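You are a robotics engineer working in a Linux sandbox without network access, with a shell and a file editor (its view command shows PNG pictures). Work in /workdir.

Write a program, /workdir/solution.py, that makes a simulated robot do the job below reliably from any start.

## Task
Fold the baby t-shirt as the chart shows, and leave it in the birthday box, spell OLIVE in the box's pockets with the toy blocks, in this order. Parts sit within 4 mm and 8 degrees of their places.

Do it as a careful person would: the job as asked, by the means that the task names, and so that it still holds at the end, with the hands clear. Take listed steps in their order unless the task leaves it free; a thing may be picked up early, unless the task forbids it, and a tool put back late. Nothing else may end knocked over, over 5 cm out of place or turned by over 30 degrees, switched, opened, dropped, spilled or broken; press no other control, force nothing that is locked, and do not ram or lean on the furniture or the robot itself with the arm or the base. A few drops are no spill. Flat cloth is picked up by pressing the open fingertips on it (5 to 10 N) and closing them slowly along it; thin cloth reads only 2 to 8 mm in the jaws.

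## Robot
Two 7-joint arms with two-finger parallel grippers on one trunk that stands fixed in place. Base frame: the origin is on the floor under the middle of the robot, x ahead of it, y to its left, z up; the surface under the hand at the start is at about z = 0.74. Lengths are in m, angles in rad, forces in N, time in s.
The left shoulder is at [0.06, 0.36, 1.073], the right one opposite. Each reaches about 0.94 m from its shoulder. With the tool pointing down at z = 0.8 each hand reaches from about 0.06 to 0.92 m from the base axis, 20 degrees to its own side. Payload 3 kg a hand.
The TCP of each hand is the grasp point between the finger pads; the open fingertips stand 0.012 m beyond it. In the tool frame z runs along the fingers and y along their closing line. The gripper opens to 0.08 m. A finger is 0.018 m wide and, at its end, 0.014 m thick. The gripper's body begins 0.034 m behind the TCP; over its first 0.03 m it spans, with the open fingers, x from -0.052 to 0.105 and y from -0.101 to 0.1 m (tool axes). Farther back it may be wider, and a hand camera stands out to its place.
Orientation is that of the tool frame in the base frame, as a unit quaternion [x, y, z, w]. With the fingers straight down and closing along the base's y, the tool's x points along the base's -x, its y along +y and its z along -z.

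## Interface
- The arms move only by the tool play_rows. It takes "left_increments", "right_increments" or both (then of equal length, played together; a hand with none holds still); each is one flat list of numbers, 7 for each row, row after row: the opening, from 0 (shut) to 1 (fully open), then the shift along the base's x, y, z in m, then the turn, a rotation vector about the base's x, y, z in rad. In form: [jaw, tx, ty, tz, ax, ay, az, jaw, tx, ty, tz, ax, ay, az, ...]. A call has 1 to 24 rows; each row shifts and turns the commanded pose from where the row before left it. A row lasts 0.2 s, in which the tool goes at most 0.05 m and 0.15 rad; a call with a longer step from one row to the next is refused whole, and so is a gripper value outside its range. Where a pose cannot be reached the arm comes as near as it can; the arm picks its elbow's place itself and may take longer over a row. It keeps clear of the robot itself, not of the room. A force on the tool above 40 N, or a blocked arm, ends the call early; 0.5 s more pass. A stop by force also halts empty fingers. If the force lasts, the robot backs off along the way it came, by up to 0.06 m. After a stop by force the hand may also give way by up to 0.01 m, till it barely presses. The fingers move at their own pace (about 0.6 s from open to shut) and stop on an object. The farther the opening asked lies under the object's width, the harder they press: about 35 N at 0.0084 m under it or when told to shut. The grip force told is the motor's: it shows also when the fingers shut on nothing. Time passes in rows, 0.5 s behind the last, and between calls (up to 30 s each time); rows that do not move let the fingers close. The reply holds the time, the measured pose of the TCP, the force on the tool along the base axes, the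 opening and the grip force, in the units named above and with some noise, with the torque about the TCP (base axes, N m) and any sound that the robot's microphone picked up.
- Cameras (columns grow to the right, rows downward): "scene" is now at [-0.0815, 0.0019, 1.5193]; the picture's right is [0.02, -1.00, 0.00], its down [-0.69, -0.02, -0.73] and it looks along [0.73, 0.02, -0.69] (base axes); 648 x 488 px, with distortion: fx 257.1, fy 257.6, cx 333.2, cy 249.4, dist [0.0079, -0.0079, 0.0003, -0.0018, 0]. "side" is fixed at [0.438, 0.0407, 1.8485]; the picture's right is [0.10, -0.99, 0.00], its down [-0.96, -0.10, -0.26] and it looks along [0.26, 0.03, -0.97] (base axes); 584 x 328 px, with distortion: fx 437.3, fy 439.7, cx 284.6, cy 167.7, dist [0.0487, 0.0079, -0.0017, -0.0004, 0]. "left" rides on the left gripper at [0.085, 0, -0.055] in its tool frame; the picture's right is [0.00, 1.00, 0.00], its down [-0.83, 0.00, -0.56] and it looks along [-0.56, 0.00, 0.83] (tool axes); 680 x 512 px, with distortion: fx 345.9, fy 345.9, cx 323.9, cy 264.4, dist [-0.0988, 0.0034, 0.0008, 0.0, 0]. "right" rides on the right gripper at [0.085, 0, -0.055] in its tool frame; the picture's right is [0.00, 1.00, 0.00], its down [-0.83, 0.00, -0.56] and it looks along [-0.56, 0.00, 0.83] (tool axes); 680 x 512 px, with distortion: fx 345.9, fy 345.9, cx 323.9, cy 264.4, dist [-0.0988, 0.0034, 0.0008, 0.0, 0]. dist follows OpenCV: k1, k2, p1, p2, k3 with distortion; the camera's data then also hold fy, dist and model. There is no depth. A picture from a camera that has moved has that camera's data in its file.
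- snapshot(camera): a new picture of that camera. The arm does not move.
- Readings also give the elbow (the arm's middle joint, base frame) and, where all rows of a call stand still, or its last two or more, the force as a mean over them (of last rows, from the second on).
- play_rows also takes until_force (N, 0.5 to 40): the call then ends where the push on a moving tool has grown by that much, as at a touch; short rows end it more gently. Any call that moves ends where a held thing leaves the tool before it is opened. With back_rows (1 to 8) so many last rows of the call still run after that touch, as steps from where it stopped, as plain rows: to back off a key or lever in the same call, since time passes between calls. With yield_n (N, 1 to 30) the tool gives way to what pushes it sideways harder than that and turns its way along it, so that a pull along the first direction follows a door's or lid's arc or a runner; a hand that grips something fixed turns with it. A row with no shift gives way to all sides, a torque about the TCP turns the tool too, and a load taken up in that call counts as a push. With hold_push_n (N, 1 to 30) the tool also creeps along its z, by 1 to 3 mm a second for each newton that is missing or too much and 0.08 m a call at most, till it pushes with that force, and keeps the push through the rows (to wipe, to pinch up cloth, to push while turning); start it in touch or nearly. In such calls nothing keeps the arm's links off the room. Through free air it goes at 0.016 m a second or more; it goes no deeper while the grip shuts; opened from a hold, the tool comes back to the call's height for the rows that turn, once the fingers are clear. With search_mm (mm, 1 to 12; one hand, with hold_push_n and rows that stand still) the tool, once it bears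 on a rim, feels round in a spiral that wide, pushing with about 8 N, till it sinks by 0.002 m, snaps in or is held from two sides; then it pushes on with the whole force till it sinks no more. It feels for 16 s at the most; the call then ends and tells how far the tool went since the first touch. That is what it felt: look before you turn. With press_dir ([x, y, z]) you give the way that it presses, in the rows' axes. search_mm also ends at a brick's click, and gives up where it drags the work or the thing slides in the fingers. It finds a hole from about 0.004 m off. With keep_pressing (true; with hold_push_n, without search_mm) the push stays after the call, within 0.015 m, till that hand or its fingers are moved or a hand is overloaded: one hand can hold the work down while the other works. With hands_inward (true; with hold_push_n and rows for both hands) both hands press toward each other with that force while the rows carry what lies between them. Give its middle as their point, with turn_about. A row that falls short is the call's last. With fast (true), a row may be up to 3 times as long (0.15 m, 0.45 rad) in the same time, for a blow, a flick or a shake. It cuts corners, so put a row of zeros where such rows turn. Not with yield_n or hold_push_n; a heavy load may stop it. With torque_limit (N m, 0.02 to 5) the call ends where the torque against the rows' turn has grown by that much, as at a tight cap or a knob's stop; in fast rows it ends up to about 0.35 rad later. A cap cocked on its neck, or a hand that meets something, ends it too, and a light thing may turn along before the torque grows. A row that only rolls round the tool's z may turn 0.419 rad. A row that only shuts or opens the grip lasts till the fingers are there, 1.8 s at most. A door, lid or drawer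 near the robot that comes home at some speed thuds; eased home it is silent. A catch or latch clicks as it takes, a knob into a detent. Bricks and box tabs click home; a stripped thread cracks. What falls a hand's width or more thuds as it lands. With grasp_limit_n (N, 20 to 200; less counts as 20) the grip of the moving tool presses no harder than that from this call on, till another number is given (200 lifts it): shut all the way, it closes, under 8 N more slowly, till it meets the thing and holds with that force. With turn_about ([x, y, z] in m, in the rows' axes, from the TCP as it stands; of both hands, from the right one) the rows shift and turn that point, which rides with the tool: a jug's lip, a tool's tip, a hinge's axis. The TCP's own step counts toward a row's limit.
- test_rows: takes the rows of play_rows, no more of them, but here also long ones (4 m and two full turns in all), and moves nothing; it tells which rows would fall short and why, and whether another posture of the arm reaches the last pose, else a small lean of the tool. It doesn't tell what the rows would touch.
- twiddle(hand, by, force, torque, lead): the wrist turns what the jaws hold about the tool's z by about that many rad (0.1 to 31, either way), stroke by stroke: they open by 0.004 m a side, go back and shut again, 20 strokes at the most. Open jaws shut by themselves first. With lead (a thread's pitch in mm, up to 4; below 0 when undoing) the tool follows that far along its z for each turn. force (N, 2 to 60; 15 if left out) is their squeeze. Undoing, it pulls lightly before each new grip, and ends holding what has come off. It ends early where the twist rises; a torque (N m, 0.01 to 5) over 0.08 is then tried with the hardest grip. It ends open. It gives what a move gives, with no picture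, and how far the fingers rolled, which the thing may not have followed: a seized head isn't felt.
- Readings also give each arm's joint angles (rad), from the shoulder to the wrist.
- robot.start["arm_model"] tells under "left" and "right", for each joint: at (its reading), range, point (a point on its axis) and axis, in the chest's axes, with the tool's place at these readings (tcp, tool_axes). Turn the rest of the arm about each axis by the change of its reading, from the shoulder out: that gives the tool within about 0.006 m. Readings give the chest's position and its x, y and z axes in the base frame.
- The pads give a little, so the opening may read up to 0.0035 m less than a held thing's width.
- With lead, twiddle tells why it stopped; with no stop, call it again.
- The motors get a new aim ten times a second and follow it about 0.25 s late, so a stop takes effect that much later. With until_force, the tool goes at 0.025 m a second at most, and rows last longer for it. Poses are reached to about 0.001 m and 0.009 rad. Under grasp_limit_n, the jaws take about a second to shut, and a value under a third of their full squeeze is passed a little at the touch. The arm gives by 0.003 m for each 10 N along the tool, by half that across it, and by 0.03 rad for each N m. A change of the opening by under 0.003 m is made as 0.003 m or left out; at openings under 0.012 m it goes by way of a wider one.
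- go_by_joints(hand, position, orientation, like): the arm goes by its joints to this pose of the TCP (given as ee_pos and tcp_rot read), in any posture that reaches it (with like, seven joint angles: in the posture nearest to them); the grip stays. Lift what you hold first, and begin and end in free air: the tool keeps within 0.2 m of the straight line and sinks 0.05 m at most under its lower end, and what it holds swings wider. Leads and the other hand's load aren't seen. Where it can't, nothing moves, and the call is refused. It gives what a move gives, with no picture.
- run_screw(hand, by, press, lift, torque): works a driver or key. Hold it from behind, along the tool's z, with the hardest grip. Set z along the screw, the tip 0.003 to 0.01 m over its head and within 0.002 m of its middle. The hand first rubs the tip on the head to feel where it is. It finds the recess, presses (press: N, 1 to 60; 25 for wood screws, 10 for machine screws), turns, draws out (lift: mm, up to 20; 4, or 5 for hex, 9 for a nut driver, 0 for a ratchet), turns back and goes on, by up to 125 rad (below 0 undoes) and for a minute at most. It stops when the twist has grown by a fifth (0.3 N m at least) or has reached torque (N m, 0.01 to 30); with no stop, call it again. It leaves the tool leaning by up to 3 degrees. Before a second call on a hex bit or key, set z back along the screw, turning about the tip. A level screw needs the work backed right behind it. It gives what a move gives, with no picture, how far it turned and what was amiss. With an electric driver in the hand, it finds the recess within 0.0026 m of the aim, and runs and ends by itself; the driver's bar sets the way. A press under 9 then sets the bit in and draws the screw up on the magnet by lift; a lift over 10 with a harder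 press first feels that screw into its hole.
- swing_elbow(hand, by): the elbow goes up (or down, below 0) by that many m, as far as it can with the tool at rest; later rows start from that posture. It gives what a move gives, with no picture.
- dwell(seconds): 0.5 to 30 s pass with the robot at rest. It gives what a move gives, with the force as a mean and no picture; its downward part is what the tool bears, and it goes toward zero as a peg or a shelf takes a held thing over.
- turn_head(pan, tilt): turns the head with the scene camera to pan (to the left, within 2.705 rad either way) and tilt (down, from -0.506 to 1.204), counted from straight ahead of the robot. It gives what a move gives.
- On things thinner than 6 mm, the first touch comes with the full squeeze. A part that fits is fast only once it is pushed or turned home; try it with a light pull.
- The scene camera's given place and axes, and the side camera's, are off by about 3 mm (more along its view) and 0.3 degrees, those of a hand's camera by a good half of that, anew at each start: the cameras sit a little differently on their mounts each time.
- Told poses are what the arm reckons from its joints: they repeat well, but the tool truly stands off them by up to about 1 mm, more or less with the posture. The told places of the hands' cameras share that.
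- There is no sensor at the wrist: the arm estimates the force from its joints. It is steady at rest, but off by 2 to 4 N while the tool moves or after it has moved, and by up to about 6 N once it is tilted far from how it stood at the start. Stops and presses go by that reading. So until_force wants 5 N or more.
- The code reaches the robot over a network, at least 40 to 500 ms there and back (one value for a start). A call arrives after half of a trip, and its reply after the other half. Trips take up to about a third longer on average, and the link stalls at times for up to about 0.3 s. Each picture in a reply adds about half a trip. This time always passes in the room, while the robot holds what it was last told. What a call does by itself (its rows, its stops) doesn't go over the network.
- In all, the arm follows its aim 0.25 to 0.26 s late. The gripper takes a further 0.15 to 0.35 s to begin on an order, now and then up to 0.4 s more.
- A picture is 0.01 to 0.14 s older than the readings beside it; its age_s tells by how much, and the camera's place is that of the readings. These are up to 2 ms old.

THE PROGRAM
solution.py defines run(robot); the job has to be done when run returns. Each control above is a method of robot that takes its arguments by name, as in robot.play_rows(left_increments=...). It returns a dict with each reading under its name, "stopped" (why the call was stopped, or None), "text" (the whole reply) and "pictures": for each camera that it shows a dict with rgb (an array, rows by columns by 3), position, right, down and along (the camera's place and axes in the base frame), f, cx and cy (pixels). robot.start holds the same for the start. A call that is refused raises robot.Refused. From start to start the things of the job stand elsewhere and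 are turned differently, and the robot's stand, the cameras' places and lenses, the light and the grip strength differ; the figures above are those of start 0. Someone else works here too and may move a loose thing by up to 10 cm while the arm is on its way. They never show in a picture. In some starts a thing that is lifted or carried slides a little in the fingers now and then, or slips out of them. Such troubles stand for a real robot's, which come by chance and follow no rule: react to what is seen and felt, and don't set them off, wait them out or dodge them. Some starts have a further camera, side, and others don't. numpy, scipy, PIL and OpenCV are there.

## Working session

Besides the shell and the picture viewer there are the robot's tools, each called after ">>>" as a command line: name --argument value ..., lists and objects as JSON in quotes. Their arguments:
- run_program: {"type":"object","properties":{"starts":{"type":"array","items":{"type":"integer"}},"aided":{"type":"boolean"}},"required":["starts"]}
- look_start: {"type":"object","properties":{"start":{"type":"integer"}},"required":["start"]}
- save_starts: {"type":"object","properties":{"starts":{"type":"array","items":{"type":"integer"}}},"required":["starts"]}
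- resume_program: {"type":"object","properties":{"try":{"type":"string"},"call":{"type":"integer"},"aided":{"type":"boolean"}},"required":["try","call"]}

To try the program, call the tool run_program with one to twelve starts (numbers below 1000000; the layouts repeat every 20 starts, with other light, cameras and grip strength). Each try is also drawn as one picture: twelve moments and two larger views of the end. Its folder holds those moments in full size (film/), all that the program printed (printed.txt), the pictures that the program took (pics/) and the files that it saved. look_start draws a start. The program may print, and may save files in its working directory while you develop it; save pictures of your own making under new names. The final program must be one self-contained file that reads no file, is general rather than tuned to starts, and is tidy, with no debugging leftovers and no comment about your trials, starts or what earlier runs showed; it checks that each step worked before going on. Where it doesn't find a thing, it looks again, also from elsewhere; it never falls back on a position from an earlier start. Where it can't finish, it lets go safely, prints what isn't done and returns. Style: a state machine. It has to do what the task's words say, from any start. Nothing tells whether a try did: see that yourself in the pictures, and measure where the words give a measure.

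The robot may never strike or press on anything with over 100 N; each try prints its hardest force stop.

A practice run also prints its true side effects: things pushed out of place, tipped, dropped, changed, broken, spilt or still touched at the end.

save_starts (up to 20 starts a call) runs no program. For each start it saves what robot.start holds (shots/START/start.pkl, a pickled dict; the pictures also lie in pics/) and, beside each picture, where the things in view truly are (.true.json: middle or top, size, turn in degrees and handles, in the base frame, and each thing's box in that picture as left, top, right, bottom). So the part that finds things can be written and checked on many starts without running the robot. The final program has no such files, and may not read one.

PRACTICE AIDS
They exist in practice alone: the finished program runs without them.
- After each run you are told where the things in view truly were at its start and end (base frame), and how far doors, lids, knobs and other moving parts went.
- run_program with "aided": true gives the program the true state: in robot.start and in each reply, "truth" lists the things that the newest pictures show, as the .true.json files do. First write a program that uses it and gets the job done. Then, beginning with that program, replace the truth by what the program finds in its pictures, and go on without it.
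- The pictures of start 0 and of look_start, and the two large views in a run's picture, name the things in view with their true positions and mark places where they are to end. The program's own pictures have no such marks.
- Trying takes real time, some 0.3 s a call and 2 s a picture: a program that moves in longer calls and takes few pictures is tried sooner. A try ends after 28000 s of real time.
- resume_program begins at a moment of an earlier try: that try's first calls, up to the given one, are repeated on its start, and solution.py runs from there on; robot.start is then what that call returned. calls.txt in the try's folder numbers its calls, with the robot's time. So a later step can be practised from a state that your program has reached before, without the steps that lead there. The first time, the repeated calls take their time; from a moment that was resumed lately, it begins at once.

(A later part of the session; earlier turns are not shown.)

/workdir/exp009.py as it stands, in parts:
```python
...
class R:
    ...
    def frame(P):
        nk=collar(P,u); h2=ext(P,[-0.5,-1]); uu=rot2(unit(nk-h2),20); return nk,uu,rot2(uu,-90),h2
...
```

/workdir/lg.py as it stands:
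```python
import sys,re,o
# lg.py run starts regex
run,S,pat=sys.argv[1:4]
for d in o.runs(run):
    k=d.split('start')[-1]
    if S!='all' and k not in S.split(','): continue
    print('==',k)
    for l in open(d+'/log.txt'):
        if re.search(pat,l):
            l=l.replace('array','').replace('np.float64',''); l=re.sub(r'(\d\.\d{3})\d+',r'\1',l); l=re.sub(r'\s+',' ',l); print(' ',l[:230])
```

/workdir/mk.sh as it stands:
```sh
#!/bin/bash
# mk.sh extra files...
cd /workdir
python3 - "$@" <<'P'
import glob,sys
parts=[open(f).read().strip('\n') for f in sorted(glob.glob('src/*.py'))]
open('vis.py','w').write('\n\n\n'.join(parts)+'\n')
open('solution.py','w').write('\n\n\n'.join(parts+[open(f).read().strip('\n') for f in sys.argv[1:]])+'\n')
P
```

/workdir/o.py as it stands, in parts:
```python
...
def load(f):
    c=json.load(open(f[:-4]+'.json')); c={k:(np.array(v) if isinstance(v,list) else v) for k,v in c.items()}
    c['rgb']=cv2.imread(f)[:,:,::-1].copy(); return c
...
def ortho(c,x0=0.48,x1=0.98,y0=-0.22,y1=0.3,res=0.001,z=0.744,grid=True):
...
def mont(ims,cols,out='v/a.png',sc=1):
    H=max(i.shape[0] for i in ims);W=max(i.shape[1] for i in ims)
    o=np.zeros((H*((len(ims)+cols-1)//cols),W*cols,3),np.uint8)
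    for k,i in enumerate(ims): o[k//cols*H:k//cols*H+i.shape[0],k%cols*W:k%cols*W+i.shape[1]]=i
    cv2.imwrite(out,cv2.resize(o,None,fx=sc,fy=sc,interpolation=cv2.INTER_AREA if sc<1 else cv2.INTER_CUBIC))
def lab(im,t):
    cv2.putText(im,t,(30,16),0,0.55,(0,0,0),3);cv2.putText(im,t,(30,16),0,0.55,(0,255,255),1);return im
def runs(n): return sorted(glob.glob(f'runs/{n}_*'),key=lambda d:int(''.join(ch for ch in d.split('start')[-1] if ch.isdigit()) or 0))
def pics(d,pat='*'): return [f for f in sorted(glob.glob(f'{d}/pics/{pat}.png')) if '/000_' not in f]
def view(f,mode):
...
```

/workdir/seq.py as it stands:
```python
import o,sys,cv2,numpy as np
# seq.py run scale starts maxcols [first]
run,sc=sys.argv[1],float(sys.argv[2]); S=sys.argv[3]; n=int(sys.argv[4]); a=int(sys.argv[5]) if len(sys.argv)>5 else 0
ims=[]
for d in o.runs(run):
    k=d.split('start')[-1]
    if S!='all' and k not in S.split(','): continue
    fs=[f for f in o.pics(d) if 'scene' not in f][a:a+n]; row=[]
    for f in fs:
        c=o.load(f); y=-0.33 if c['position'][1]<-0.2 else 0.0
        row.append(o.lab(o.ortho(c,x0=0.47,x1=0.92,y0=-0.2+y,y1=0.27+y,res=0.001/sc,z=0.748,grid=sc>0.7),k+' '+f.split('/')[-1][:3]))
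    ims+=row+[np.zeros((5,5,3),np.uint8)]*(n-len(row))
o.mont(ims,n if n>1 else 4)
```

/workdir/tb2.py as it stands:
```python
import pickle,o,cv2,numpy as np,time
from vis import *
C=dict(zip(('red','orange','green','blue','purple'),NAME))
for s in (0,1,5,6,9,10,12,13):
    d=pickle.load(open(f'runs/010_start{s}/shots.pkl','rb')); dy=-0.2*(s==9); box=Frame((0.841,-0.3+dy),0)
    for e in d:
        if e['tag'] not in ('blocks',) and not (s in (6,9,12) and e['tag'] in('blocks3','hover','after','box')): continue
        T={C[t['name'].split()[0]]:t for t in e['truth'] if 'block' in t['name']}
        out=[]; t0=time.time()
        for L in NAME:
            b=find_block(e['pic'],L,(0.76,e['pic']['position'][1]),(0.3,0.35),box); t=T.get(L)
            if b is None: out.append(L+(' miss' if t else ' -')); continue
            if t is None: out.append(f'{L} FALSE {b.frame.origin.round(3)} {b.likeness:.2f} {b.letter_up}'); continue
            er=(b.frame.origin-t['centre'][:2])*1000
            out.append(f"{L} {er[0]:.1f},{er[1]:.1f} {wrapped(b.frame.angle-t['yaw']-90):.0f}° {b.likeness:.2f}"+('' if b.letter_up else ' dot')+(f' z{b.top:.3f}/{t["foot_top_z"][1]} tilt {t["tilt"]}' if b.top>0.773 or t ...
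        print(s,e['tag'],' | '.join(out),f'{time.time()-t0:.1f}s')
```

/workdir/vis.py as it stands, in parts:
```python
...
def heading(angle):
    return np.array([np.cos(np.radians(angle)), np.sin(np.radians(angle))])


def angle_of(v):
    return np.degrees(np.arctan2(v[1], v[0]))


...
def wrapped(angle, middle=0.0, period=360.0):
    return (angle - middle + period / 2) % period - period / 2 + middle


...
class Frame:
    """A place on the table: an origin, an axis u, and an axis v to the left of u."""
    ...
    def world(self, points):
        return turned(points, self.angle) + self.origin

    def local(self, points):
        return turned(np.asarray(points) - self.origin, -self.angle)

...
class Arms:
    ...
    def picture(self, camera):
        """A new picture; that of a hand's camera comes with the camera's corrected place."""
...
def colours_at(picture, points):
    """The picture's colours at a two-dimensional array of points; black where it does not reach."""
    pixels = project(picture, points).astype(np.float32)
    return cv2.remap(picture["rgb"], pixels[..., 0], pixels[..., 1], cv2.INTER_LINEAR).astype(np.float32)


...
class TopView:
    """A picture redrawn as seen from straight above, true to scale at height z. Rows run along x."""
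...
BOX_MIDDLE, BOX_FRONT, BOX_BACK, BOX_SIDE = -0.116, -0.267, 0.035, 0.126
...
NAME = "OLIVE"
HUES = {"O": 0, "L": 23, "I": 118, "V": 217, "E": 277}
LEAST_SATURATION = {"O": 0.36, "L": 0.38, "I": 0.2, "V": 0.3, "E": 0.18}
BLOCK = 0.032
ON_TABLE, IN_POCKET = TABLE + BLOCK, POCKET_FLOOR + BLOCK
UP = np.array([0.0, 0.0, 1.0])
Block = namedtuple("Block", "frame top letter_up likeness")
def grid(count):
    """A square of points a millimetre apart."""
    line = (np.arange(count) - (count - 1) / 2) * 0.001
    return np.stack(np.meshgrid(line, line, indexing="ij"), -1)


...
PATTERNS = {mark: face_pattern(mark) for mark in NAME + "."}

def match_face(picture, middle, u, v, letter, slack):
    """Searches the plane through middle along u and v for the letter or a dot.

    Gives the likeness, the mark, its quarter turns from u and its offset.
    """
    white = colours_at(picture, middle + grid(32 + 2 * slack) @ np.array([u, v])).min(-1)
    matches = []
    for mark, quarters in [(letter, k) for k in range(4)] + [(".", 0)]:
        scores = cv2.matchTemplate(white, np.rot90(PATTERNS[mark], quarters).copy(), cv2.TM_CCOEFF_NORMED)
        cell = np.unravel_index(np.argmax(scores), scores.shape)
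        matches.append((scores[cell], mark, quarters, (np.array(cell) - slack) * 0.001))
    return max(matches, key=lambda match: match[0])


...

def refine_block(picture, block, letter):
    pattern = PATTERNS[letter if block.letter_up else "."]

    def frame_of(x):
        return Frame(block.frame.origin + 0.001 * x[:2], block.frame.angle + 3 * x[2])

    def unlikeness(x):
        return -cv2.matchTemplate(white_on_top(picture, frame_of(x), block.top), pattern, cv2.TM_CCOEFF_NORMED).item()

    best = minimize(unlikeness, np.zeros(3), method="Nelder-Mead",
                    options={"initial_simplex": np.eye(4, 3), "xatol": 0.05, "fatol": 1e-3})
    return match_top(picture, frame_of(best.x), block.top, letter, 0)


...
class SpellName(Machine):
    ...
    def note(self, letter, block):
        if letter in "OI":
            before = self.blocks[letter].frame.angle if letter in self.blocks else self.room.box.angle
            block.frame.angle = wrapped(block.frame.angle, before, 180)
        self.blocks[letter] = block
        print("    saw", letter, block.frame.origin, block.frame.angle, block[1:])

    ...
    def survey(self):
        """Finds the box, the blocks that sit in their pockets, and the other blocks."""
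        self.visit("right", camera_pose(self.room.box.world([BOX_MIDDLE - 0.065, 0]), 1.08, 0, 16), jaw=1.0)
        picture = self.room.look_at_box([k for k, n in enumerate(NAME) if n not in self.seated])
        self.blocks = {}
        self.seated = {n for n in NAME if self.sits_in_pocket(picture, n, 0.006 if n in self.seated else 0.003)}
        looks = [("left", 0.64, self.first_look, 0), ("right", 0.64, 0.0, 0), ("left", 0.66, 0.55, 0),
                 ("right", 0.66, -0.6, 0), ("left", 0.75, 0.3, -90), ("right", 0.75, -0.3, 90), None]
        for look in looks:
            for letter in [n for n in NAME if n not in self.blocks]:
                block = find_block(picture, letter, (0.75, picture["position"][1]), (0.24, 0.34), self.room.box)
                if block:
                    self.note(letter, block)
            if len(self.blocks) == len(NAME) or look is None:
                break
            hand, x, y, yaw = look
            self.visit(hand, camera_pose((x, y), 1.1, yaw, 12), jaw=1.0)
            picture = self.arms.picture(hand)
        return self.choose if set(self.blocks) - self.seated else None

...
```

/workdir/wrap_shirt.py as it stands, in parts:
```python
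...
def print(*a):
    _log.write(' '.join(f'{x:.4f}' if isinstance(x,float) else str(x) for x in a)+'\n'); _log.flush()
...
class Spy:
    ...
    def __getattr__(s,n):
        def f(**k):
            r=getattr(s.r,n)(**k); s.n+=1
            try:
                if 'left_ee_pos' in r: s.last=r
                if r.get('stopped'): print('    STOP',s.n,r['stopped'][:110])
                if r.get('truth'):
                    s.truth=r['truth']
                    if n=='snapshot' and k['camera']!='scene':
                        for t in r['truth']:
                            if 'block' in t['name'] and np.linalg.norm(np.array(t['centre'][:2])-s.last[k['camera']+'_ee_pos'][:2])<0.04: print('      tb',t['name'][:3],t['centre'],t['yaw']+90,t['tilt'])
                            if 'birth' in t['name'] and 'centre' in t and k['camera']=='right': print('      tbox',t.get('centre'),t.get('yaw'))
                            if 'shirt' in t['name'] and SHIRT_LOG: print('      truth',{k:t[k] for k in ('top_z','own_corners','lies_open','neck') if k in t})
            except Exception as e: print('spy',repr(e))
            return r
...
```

View /workdir/v/a.png

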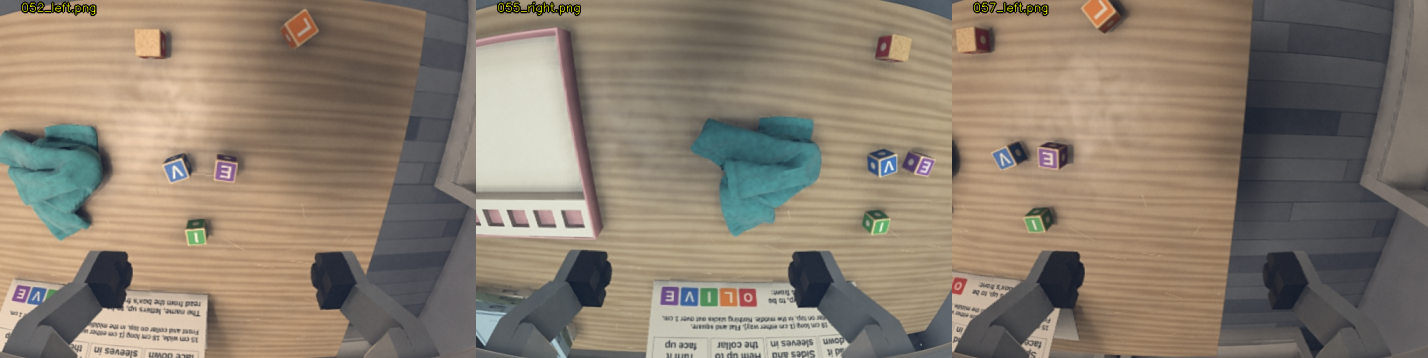

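```bash
cd /workdir && python3 - <<'P'
p='/workdir/src/cc_block_vision.py'; s=open(p).read()
a=s.index("def match_face")
s=s[:a]+'''def face_colours(picture, middle, u, v, slack=0):
    return colours_at(picture, np.asarray(middle) + grid(32 + 2 * slack) @ np.array([u, v]))


def top_face(frame, top):
    return [*frame.origin, top], [*frame.u, 0], [*frame.v, 0]


def side_face(frame, top):
    """The side of a block that faces along its frame's u."""
    return [*frame.world([BLOCK / 2, 0]), top - BLOCK / 2], UP, [*-frame.v, 0]


def match_face(picture, face, letter, slack):
    """Searches a face's plane for the letter or a dot; gives likeness, whether it is the letter, turn and offset."""
    white = face_colours(picture, *face, slack).min(-1)
    matches = []
    for mark, quarters in [(letter, k) for k in range(4)] + [(".", 0)]:
        scores = cv2.matchTemplate(white, np.rot90(PATTERNS[mark], quarters).copy(), cv2.TM_CCOEFF_NORMED)
        cell = np.unravel_index(np.argmax(scores), scores.shape)
        matches.append((float(scores[cell]), mark == letter, 90 * quarters, (np.array(cell) - slack) * 0.001))
    return max(matches, key=lambda match: match[0])


def match_top(picture, frame, top, letter, slack):
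    likeness, lettered, turn, offset = match_face(picture, top_face(frame, top), letter, slack)
    return Block(Frame(frame.world(offset), wrapped(frame.angle + turn)), top, lettered, likeness)


def along_sight(picture, point, z):
    """Where the line of sight through a point meets a height."""
    camera = np.asarray(picture["position"])
    return (camera + (point - camera) * (camera[2] - z) / (camera[2] - point[2]))[:2]


def match_side(picture, place, outward, top, letter, slack):
    """A block from its side near a place. This finds one that shows its bare underside too."""
    middle, u, v = face = side_face(Frame(place - BLOCK / 2 * heading(outward), outward), top)
    likeness, _, _, offset = match_face(picture, face, letter, slack)
    place = along_sight(picture, middle + offset @ np.array([u, v]), middle[2])
    return Block(Frame(place - BLOCK / 2 * heading(outward), outward), top, False, likeness)


def refine_top(picture, block, letter):
    pattern = PATTERNS[letter if block.letter_up else "."]

    def frame_of(x):
        return Frame(block.frame.origin + 0.001 * x[:2], block.frame.angle + 3 * x[2])

    def unlikeness(x):
        white = face_colours(picture, *top_face(frame_of(x), block.top)).min(-1)
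        return -cv2.matchTemplate(white, pattern, cv2.TM_CCOEFF_NORMED).item()

    best = minimize(unlikeness, np.zeros(3), method="Nelder-Mead",
                    options={"initial_simplex": np.eye(4, 3), "xatol": 0.05, "fatol": 1e-3})
    return match_top(picture, frame_of(best.x), block.top, letter, 0)


def refine_side(picture, block, letter):
    place = block.frame.world([BLOCK / 2, 0])
    return likeliest([match_side(picture, place, block.frame.angle + turn, block.top, letter, 3) for turn in range(-9, 10)])[0]


def likeliest(blocks, count=1):
    return sorted(blocks, key=lambda block: -block.likeness)[:count]


def hue_and_saturation(colours):
    hsv = cv2.cvtColor((colours / 255).astype(np.float32), cv2.COLOR_RGB2HSV)
    return hsv[..., 0], hsv[..., 1] * np.minimum(1, hsv[..., 2] / 0.2)


def colour_peaks(view, letter, count=4):
    """The places that stand out the most in a letter's colour."""
    hue, saturation = hue_and_saturation(view.image)
    layer = (saturation * np.exp(-(wrapped(hue - HUES[letter]) / 22) ** 2)).astype(np.float32)
    layer = cv2.GaussianBlur(layer, (0, 0), 0.009 / view.pixel) - cv2.GaussianBlur(layer, (0, 0), 0.025 / view.pixel)
    peaks = (layer == cv2.dilate(layer, np.ones((15, 15)))) & (layer > 0.015) & view.seen
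    return view.places[peaks][np.argsort(-layer[peaks])[:count]]


def has_colour(picture, face, letter):
    ground = np.abs(np.abs(grid(32)).max(-1) - 0.011) < 0.001
    colour = np.median(face_colours(picture, *face)[ground], axis=0)
    hue, saturation = (x.item() for x in hue_and_saturation(colour[None, None]))
    return saturation > LEAST_SATURATION[letter] and min(NAME, key=lambda n: abs(wrapped(hue - HUES[n]))) == letter


def over_box(box, place, margin=0.0):
    u, v = box.local(place)
    return BOX_FRONT - margin < u < BOX_BACK + margin and abs(v) < BOX_SIDE + margin


def find_block(picture, letter, near, half, box):
    """The block of a letter, on the table or anywhere in the box; or None."""
    def plausible(block):
        return block.likeness > 0.5 and over_box(box, block.frame.origin, 0.005) == (block.top > ON_TABLE)

    found = []
    for peak in colour_peaks(TopView(picture, ON_TABLE, near, half, 0.002), letter):
        peak, tops, sides = np.append(peak, ON_TABLE), [], []
        heights = [ON_TABLE, *(IN_POCKET + 0.005 * np.arange(-3, 4))] if over_box(box, peak[:2], 0.06) else [ON_TABLE]
        facing = angle_of(np.asarray(picture["position"]) - peak)
        for top in heights:
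            tops += [match_top(picture, Frame(along_sight(picture, peak, top), angle), top, letter, 22)
                     for angle in range(0, 90, 10)]
            sides += [match_side(picture, along_sight(picture, peak, top - BLOCK / 2), facing + angle, top, letter, 14)
                      for angle in range(-50, 51, 10)]
        tops = [refine_top(picture, b, letter) for b in likeliest(filter(plausible, tops), 3)]
        sides = [refine_side(picture, b, letter) for b in likeliest(filter(plausible, sides), 2)]
        found += [b for b in tops if has_colour(picture, top_face(b.frame, b.top), letter)]
        found += [b for b in sides if has_colour(picture, side_face(b.frame, b.top), letter)]
    return max((b for b in found if b.likeness > 0.68), key=trust, default=None)


def trust(block):
    """A letter on top says more than a dot, which four faces have."""
    return block.likeness + 0.15 * block.letter_up


def shows_letter(picture, block, letter, outward):
    """Whether the letter is on the side of a tipped block that faces this way."""
    likeness, lettered = match_face(picture, side_face(Frame(block.frame.origin, outward), block.top), letter, 4)[:2]
    return lettered and likeness > 0.5
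'''
open(p,'w').write(s)
p='/workdir/src/f_blocks.py'; s=open(p).read()
s=s.replace("refine_block","refine_top")
s=s.replace('''            for letter in [n for n in NAME if n not in self.blocks]:
                block = find_block(picture, letter, (0.75, picture["position"][1]), (0.24, 0.34), self.room.box)
                if block:
                    self.note(letter, block)
            if len(self.blocks) == len(NAME) or look is None:
                break
''','''            for letter in filter(unsure, NAME):
                block = find_block(picture, letter, (0.75, picture["position"][1]), (0.24, 0.34), self.room.box)
                if block and (letter not in self.blocks or block.likeness > self.blocks[letter].likeness):
                    self.note(letter, block)
            if look is None or not any(map(unsure, NAME)):
                break
''')
s=s.replace('''        """Finds the box, the blocks that sit in their pockets, and the other blocks."""
''','''        """Finds the box, the blocks that sit in their pockets, and the other blocks."""
        def unsure(letter):
            return letter not in self.seated and (letter not in self.blocks or self.blocks[letter].likeness < 0.78)

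''')
open(p,'w').write(s)
s=open('wrap_shirt.py').read()
s=s.replace("if r.get('stopped'):","if r.get('stopped') and 'as much as was asked' not in r['stopped']:"); open('wrap_shirt.py','w').write(s)
s=open('fake3.py').read().replace('refine_block','refine_top'); open('fake3.py','w').write(s)
P
./mk.sh; cat > tb3.py <<'P'
import o,numpy as np,time,sys,glob,json
from vis import *
def go(run,k,fs,letters,box=Frame((0.841,-0.3),0)):
    for f in fs:
        c=o.load(f); out=[]; t=time.time()
        for L in letters:
            b=find_block(c,L,(0.75,c['position'][1]),(0.24,0.34),box)
            out.append(f"{L} {b.frame.origin.round(3)} {b.frame.angle:.0f} {b.top:.3f} {'up' if b.letter_up else 'no'} {b.likeness:.2f}" if b else L+' -')
        print(k,f.split('/')[-1],' | '.join(out),f'{time.time()-t:.1f}')
fs=o.pics('runs/015_start3'); go('',3,fs[4:14],'O')
fs=o.pics('runs/015_start1'); go('',1,fs[5:9],'IV')
P
python3 tb3.py; python3 tb2.py | grep -E "hover|after| box" | cut -c1-200; ls runs/015_start3/pics | head -8
```

```text
3 035_left.png O [0.584 0.269] -1 0.772 no 0.78 0.2
3 050_right.png O - 1.3
3 052_left.png O [0.584 0.265] 87 0.772 no 0.81 0.3
3 055_right.png O [0.588 0.267] -92 0.772 no 0.91 1.0
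3 057_left.png O [0.583 0.264] 87 0.772 no 0.87 0.3
3 060_left.png O [0.583 0.269] 86 0.772 no 0.86 0.3
3 066_right.png O - 1.4
3 069_left.png O [0.584 0.265] 87 0.772 no 0.82 0.2
3 071_right.png O [0.589 0.267] -93 0.772 no 0.91 1.0
3 074_left.png O [0.583 0.264] 87 0.772 no 0.87 0.3
1 040_left.png I [0.872 0.475] -1 0.772 up 0.89 | V [0.591 0.272] 0 0.772 no 0.87 0.4
1 045_right.png I [0.939 0.024] 35 0.772 up 0.70 | V - 0.5
1 048_left.png I [0.873 0.475] -1 0.772 up 0.88 | V [0.592 0.272] 90 0.772 no 0.87 0.5
1 053_right.png I [0.939 0.024] -144 0.772 up 0.69 | V - 0.4
6 box O miss | L miss | I miss | V miss | E miss 1.8s
6 hover O 1.0,-0.4 0° 0.91 | L 0.6,-0.2 1° 0.87 | I 1.3,-0.6 -1° 0.79 | V miss | E 0.9,-0.3 -1° 0.68 1.2s
6 hover O -209.7,-287.6 -128° 0.85 dot | L 1.1,-2.3 90° 0.78 dot z0.772/0.772 tilt 90 | I miss | V miss | E miss 0.8s
6 after O miss | L -7.4,-4.9 10° 0.76 dot z0.804/0.806 tilt 117 | I miss | V miss | E miss 3.0s
9 box O miss | L miss | I miss | V miss | E miss 2.0s
9 hover O 2.0,-0.8 1° 0.94 | L 0.4,-1.5 1° 0.93 | I miss | V 0.4,-0.4 91° 0.90 dot | E 1.0,-1.0 0° 0.89 0.9s
9 hover O 3.4,1.5 0° 0.91 | L 1.4,1.2 -0° 0.90 | I 3.5,0.7 -92° 0.83 dot | V 1.9,1.1 0° 0.94 | E 3.1,1.1 1° 0.87 1.4s
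9 after O miss | L -4.9,4.6 17° 0.72 z0.794/0.805 tilt 27 | I miss | V miss | E miss 3.4s
12 box O miss | L miss | I miss | V miss | E miss 1.9s
12 hover O -1.1,1.4 0° 0.84 | L -0.3,0.5 1° 0.86 | I miss | V -1.1,1.0 0° 0.87 | E -0.8,2.1 0° 0.78 1.1s
12 hover O miss | L 1.6,-3.5 1° 0.90 | I miss | V miss | E miss 0.8s
12 after O miss | L -5.3,-0.6 14° 0.73 z0.794/0.805 tilt 26 | I miss | V miss | E miss 2.5s
000_left.json
000_left.png
000_right.json
000_right.png
000_scene.json
000_scene.png
000_side.json
000_side.png
```

```bash
cd /workdir && cat > tb4.py <<'P'
import o,numpy as np,pickle
from vis import *
from multiprocessing import Pool
def one(f):
    c=o.load(f); R=[]
    if c['position'][1]<-0.15: return R
    for L in NAME:
        b=find_block(c,L,(0.75,c['position'][1]),(0.24,0.34),Frame((0.841,-0.5),0))
        if b and b.letter_up and b.likeness>0.8:
            g=np.abs(np.abs(grid(32)).max(-1)-0.011)<0.001
            col=lambda face:[x.item() for x in hue_and_saturation(np.median(face_colours(c,*face)[g],axis=0)[None,None])]
            R.append((L,'top',*col(top_face(b.frame,b.top))))
            to=c['position']-[*b.frame.origin,0.756]; a=wrapped(b.frame.angle,angle_of(to),90)
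            if heading(a)@to[:2]/to[2]>0.35 and match_face(c,side_face(Frame(b.frame.origin,a),b.top),L,2)[0]>0.7: R.append((L,'side',*col(side_face(Frame(b.frame.origin,a),b.top))))
    return R
fs=[f for d in o.runs('015') for f in o.pics(d)[:22]]
R=sum(Pool(4).map(one,fs),[])
for L in NAME:
    for w in ('top','side'):
        x=np.array([r[2:] for r in R if r[:2]==(L,w)]); h=wrapped(x[:,0],HUES[L]); print(L,w,len(x),np.percentile(h,[0,5,50,95,100]).round(0),np.percentile(x[:,1],[0,50,100]).round(2))
P
nproc; time python3 tb4.py
```

```text
2
O top 45 [-30. -14.  -3.   2.   3.] [0.46 0.55 0.62]
O side 40 [-60. -40. -13.   3.   3.] [0.29 0.44 0.58]
L top 50 [12. 17. 21. 26. 27.] [0.49 0.59 0.7 ]
L side 17 [-11.  -7.  10.  16.  16.] [0.32 0.47 0.59]
I top 60 [107. 109. 128. 142. 146.] [0.32 0.4  0.48]
I side 57 [101. 119. 143. 167. 189.] [0.16 0.31 0.43]
V top 52 [215. 215. 217. 220. 220.] [0.42 0.56 0.68]
V side 37 [216. 216. 218. 226. 231.] [0.2  0.54 0.63]
E top 50 [257. 261. 268. 292. 294.] [0.27 0.43 0.49]
E side 22 [240. 243. 267. 282. 313.] [0.17 0.39 0.43]
real	0m51.559s
user	1m38.887s
sys	0m2.136s
```

```bash
cd /workdir && python3 - <<'P'
p='/workdir/src/cc_block_vision.py'; s=open(p).read()
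a=s.index("def has_colour"); b=s.index("def over_box")
s=s[:a]+'''def ground_colour(picture, face):
    """Hue and saturation of a face's ground, against the white of its mark: light and shade drop out."""
    colours, out = face_colours(picture, *face), np.abs(grid(32)).max(-1)
    inner = colours[out < 0.009]
    white = inner[np.argsort(inner.min(-1))[-25:]].mean(0)
    ground = np.median(colours[np.abs(out - 0.011) < 0.001], axis=0)
    return [x.item() for x in hue_and_saturation(200 * ground[None, None] / (white + 1))]


def has_colour(picture, face, letter):
    hue, saturation = ground_colour(picture, face)
    return saturation > LEAST_SATURATION[letter] and min(NAME, key=lambda n: abs(wrapped(hue - HUES[n]))) == letter


'''+s[b:]
s=s.replace("letter, count=4)","letter, count=5)")
open(p,'w').write(s)
s=open('tb4.py').read()
s=s.replace("col=lambda face:[x.item() for x in hue_and_saturation(np.median(face_colours(c,*face)[g],axis=0)[None,None])]","col=lambda face:ground_colour(c,face)").replace("from multi","import vis; vis.has_colour=lambda *a:True\nfrom multi").replace("Pool(4)","Pool(2)")
open('tb4.py','w').write(s)
P
./mk.sh; python3 tb4.py
```

```text
O top 45 [-28. -14.  -7.  -1.   0.] [0.41 0.49 0.58]
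O side 40 [-47. -41. -18.   1.   2.] [0.22 0.37 0.52]
L top 50 [10. 15. 21. 25. 26.] [0.46 0.54 0.63]
L side 17 [-11.  -7.   8.  15.  16.] [0.31 0.42 0.53]
I top 60 [123. 124. 132. 147. 150.] [0.27 0.36 0.47]
I side 57 [130. 135. 152. 177. 184.] [0.1  0.31 0.43]
V top 53 [216. 216. 218. 220. 220.] [0.41 0.55 0.68]
V side 38 [214. 215. 217. 224. 226.] [0.14 0.56 0.63]
E top 51 [251. 260. 265. 274. 280.] [0.23 0.42 0.49]
E side 22 [240. 242. 259. 266. 298.] [0.09 0.41 0.45]
```

```bash
cd /workdir && python3 - <<'P'
p='/workdir/src/cc_block_vision.py'; s=open(p).read()
s=s.replace('''    colours, out = face_colours(picture, *face), np.abs(grid(32)).max(-1)
''','''    black = np.percentile(picture["rgb"][::4, ::4].reshape(-1, 3), 0.5, axis=0)
    colours, out = np.maximum(face_colours(picture, *face) - black, 1), np.abs(grid(32)).max(-1)
''').replace("/ (white + 1))]","/ white)]")
open(p,'w').write(s)
P
./mk.sh; python3 tb4.py
```

```text
O top 45 [-3.  1.  3.  8.  9.] [0.6  0.71 0.94]
O side 40 [-4. -1.  6. 19. 20.] [0.69 0.92 0.97]
L top 50 [21. 23. 26. 28. 29.] [0.62 0.82 0.97]
L side 17 [16. 17. 22. 25. 25.] [0.9  0.96 0.98]
I top 60 [102. 106. 115. 127. 129.] [0.4  0.47 0.71]
I side 57 [ 76.  88.  95. 121. 125.] [0.48 0.79 0.93]
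V top 53 [216. 217. 220. 223. 223.] [0.43 0.65 0.98]
V side 38 [220. 221. 225. 239. 303.] [0.09 0.83 0.97]
E top 51 [270. 272. 276. 286. 305.] [0.29 0.56 0.96]
E side 22 [276. 277. 285. 293. 349.] [0.21 0.69 0.94]
```

```bash
cd /workdir && sed -i 's/    black = np.percentile/    black = 0.8 * np.percentile/' src/cc_block_vision.py && ./mk.sh && python3 tb4.py
```

```text
O top 45 [-11.  -2.   1.   6.   7.] [0.56 0.64 0.79]
O side 40 [-21. -17.   1.  13.  15.] [0.5  0.72 0.81]
L top 50 [18. 22. 25. 28. 28.] [0.58 0.75 0.86]
L side 17 [ 7. 10. 18. 22. 22.] [0.64 0.78 0.82]
I top 60 [107. 110. 119. 131. 135.] [0.36 0.42 0.62]
I side 57 [ 85. 100. 110. 145. 156.] [0.3  0.52 0.7 ]
V top 53 [216. 217. 220. 222. 223.] [0.43 0.63 0.86]
V side 38 [218. 219. 222. 231. 250.] [0.12 0.74 0.91]
E top 51 [265. 269. 274. 282. 298.] [0.26 0.52 0.75]
E side 22 [260. 266. 275. 285. 338.] [0.17 0.61 0.71]
```

```bash
cd /workdir && python3 seq.py 013 0.55 1,6,4,5 7 && python3 lg.py 013 1,6,4,5 "far corner|far fold|band|final|side"
```

```text
== 1
   far corner [0.131 0.124 0.125 0.121] 
   side [0.192 0.113] (0.076, 0.071) 
   far fold [0.067 0.061 0.052 0.043 0.036 0.025] 
   far fold [0.089 0.082 0.067 0.054 0.042 0.028] 
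   far fold [0.092 0.085 0.070 0.055 0.043 0.029 ] 
   side [0.186 0.105] [0.067 0.084 ] 
   band [0.716 0.044] 86.274 length 0.332 widths [0.148 0.139 0.128 0.116 0.117 0.073] 
   band [0.648 0.057] 164.855 length 0.332 widths [0.153 0.143 0.133 0.121 0.120 0.085] 
   band [0.621 0.066] 167.921 length 0.167 widths [0.149 0.147 0.146 0.140 0.135 0.134] 
   final ((0.669, -0.266), (0.167, 0.152), 2.663) 0.021 
== 4
   far corner [0.129 0.126 0.125 0.124] 
   side [0.192 0.116] (0.076, 0.071) 
   far fold [0.074 0.069 0.063 0.060 0.054 0.049] 
   far fold [0.081 0.077 0.070 0.064 0.059 0.053] 
   side [0.191 0.115] [0.075 0.084 ] 
   band [0.725 0.035 ] 89.035 length 0.347 widths [0.143 0.141 0.136 0.133 0.131 0.130] 
   band [0.652 0.050] 164.470 length 0.344 widths [0.146 0.142 0.136 0.133 0.132 0.131] 
   band [0.625 0.064] 163.166 length 0.188 widths [0.143 0.145 0.142 0.139 0.136 0.138] 
   final ((0.656, -0.262), (0.145, 0.183), 90.0) 0.023 
== 5
   far corner [0.133 0.123 0.112 0.111] 
   far corner [0.130 0.125 0.122 0.132 ] 
   side [0.190 0.124 ] (0.076, 0.071) 
   far fold [0.072 0.063 0.056 0.052 0.040 0.039] 
   far fold [0.080 0.075 0.066 0.059 0.050 0.051] 
   side [0.192 0.115] [0.077 0.084 ] 
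   band [0.717 0.039] 88.977 length 0.344 widths [0.141 0.137 0.131 0.128 0.125 0.129] 
   band [0.696 0.048 ] 23.081 length 0.341 widths [0.140 0.138 0.132 0.130 0.128 0.135] 
   band [0.703 0.050] 23.741 length 0.177 widths [0.140 0.137 0.14 0.139 0.137 0.137] 
   band [0.635 0.015] 167.837 length 0.185 widths [0.143 0.141 0.141 0.138 0.136 0.136] 
   final ((0.681, -0.259), (0.155, 0.189), 88.726) 0.025 
== 6
   far corner [0.130 0.120 0.105 0.105] 
   far corner [0.129 0.126 0.138 0.145] 
   side [0.189 0.137] (0.076, 0.071) 
   far fold [0.074 0.068 0.062 0.059 0.056 0.047] 
   far fold [0.079 0.075 0.069 0.065 0.062 0.050] 
   side [0.193 0.116] [0.077 0.084 ] 
   band [0.719 0.047] 88.737 length 0.345 widths [0.143 0.140 0.137 0.136 0.135 0.132] 
   band [0.699 0.046] 24.613 length 0.342 widths [0.143 0.142 0.138 0.136 0.140 0.136] 
   band [0.709 0.052] 28.644 length 0.177 widths [0.141 0.142 0.140 0.139 0.138 0.138 ] 
   band [0.633 0.010] 168.809 length 0.182 widths [0.143 0.143 0.141 0.140 0.137 0.137] 
   final ((0.678, -0.263), (0.152, 0.187), 85.236) 0.025 
```

View /workdir/v/a.png

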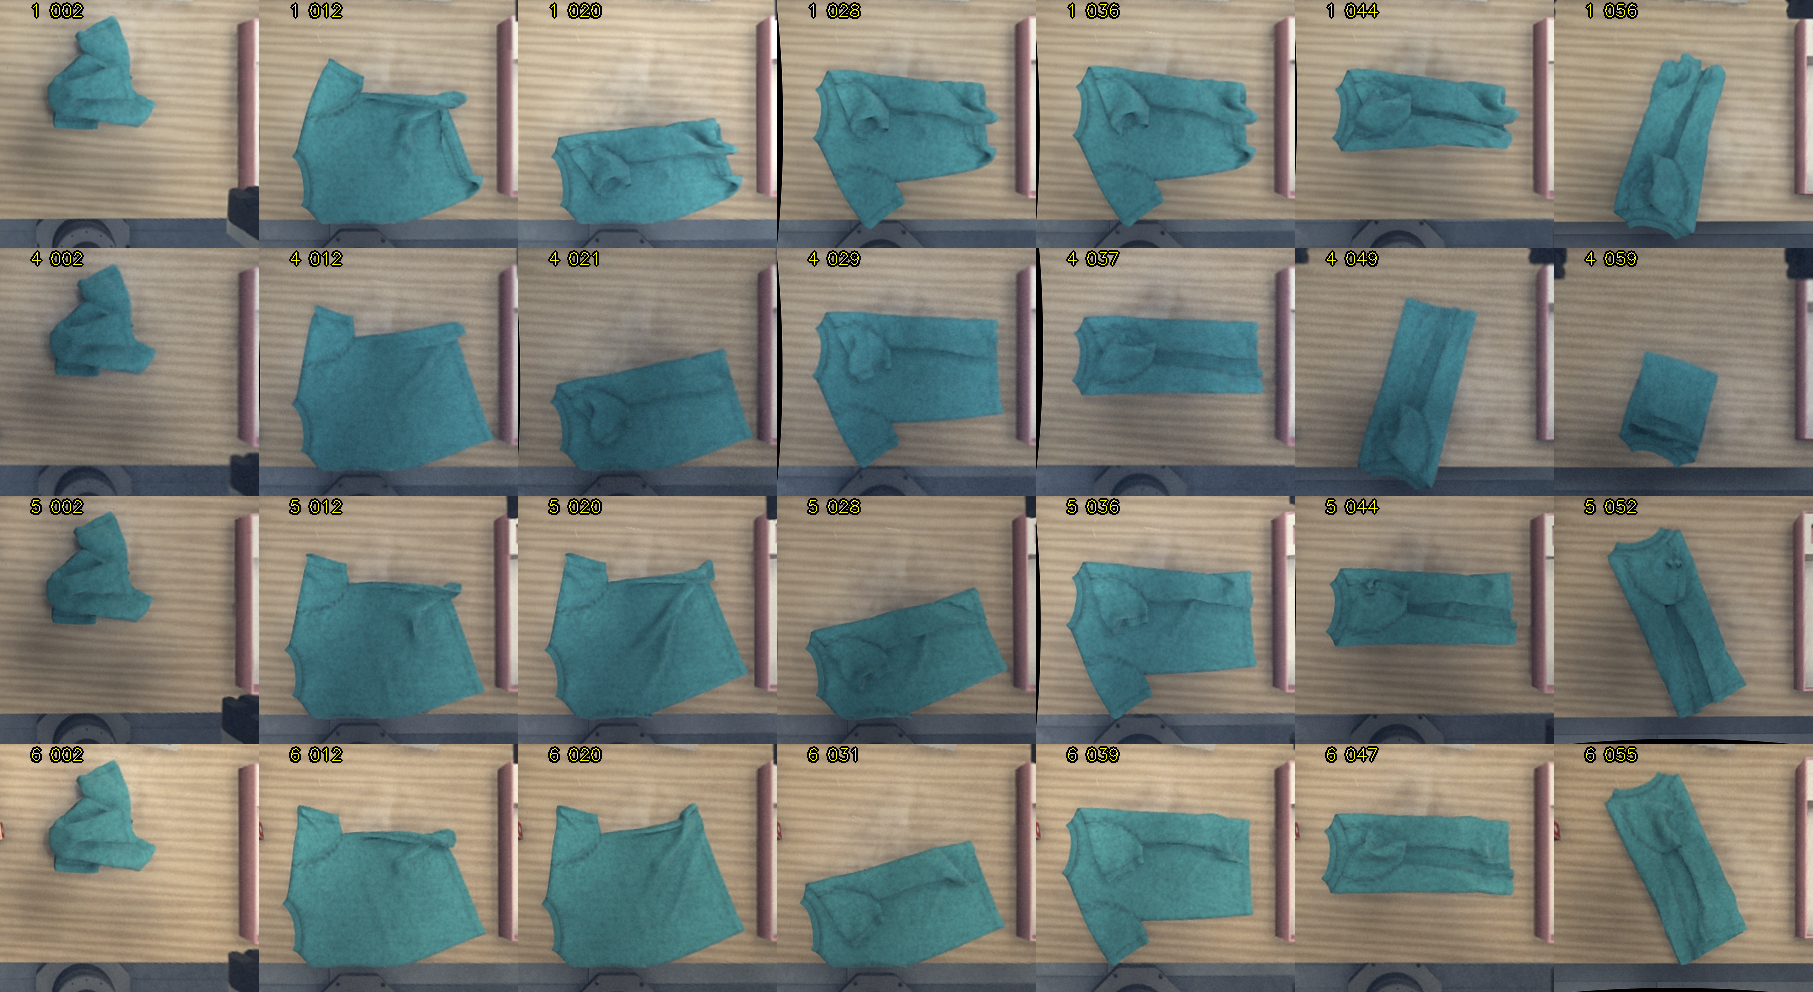

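```bash
cd /workdir && python3 - <<'P'
import o,cv2,numpy as np
ims=[]
for k,idx in ((6,(1,2)),(11,(1,2)),(4,(1,)),(1,(1,)),(0,(1,)),(13,(1,))):
    fs=[f for f in o.pics(f'runs/013_start{k}') if 'scene' not in f]
    for i in idx:
        im=o.ortho(o.load(fs[i]),x0=0.53,x1=0.84,y0=-0.17,y1=0.1,res=0.0006,z=0.748)
        im=np.clip((im.astype(float)-np.percentile(im,2))*1.7,0,255).astype(np.uint8)
        ims.append(o.lab(im,f'{k} {i}'))
o.mont(ims,4)
P
python3 lg.py 013 6,11,4 "truth|flat|pinch" | head -20
```

```text
== 4
   truth {'top_z': 0.802, 'own_corners': [[0.739, 0.002, 0.742], [0.781, 0.033, 0.762], [0.884, 0.055, 0.743], [0.702, 0.171, 0.741]], 'lies_open': 0.27, 'neck': [0.86, 0.099, 0.748]} 
   pinch {'left': (([ 0.698 , 0.159, 0.757, -90.325, -0.295, 10.228]), 0.002, 21.7), 'right': (([ 0.740, 0.007, 0.756, 89.918, -0.250, -9.816]), 0.002, 22.5)} 
   truth {'top_z': 0.762, 'own_corners': [[0.786, -0.091, 0.752], [0.573, -0.157, 0.744], [0.508, 0.075, 0.644], [0.807, 0.168, 0.747]], 'lies_open': 0.87, 'neck': [0.596, 0.195, 0.742]} 
   flat [0.599 0.206] 102.215 0.803 
   pinch {'left': (([ 0.808, 0.148, 0.755, -77.909, -0. , -0. ]), 0.002, 21.8), 'right': (([ 0.781 , -0.084, 0.756, 102.340, 0.322, 0.034]), 0.003, 22.1)} 
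   truth {'top_z': 0.765, 'own_corners': [[0.674, -0.115, 0.758], [0.576, -0.158, 0.744], [0.508, 0.074, 0.647], [0.57, 0.124, 0.758]], 'lies_open': 0.64, 'neck': [0.599, 0.195, 0.742]} 
   flat [0.593 0.207] 107.079 0.811 
   truth {'top_z': 0.764, 'own_corners': [[0.725, -0.125, 0.756], [0.618, -0.14, 0.744], [0.526, 0.124, 0.745], [0.686, 0.13, 0.758]], 'lies_open': 0.73, 'neck': [0.733, 0.195, 0.742]} 
   flat [0.724 0.209] 92.939 0.949 
   pinch {'left': (([ 0.539, 0.100, 0.755, -87.245, -0.082, 0.079 ]), 0.002, 22.4), 'right': (([ 0.626, -0.117, 0.754, 92.592, 0.241, 0.086]), 0.002, 22.2)} 
   truth {'top_z': 0.774, 'own_corners': [[0.724, -0.127, 0.757], [0.69, -0.136, 0.756], [0.751, 0.118, 0.752], [0.678, 0.134, 0.75]], 'lies_open': 0.49, 'neck': [0.723, 0.194, 0.742]} 
   truth {'top_z': 0.775, 'own_corners': [[0.808, 0.01, 0.757], [0.808, -0.023, 0.755], [0.577, 0.099, 0.753], [0.539, 0.033, 0.747]], 'lies_open': 0.49, 'neck': [0.5, 0.093, 0.727]} 
   pinch {'left': (([ 0.818, 0.058, 0.759, -105.614, -5.755, 10.624 ]), 0.002, 22.1), 'right': (([ 0.799 , -0.043, 0.757, 74.268, -2.074, -7.902]), 0.002, 22.3)} 
   truth {'top_z': 0.777, 'own_corners': [[0.579, 0.076, 0.755], [0.552, 0.051, 0.752], [0.626, 0.093, 0.755], [0.587, 0.026, 0.746]], 'lies_open': 0.27, 'neck': [0.545, 0.089, 0.742]} 
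   truth {'top_z': 0.777, 'own_corners': [[0.579, 0.076, 0.755], [0.552, 0.051, 0.752], [0.626, 0.093, 0.755], [0.587, 0.026, 0.746]], 'lies_open': 0.27, 'neck': [0.545, 0.089, 0.742]} 
   pinch {'left': (([ 0.706 , 0.094 , 0.761, -106.559, 2.616, 9.534]), 0.009, 22.5), 'right': (([ 0.675, -0.005, 0.761, 73.601, -2.878, -9.744]), 0.009, 17.4)} 
   truth {'top_z': 0.986, 'own_corners': [[0.555, 0.088, 0.86], [0.541, 0.048, 0.85], [0.573, 0.11, 0.893], [0.559, 0.035, 0.869]], 'lies_open': 0.09, 'neck': [0.569, 0.084, 0.81]} 
   truth {'top_z': 0.975, 'own_corners': [[0.749, -0.254, 0.845], [0.745, -0.297, 0.834], [0.762, -0.231, 0.88], [0.766, -0.306, 0.859]], 'lies_open': 0.09, 'neck': [0.767, -0.257, 0.796]} 
   truth {'top_z': 0.787, 'own_corners': [[0.683, -0.26, 0.753], [0.697, -0.3, 0.748], [0.665, -0.235, 0.762], [0.688, -0.311, 0.765]], 'lies_open': 0.26, 'neck': [0.742, -0.262, 0.746]} 
```

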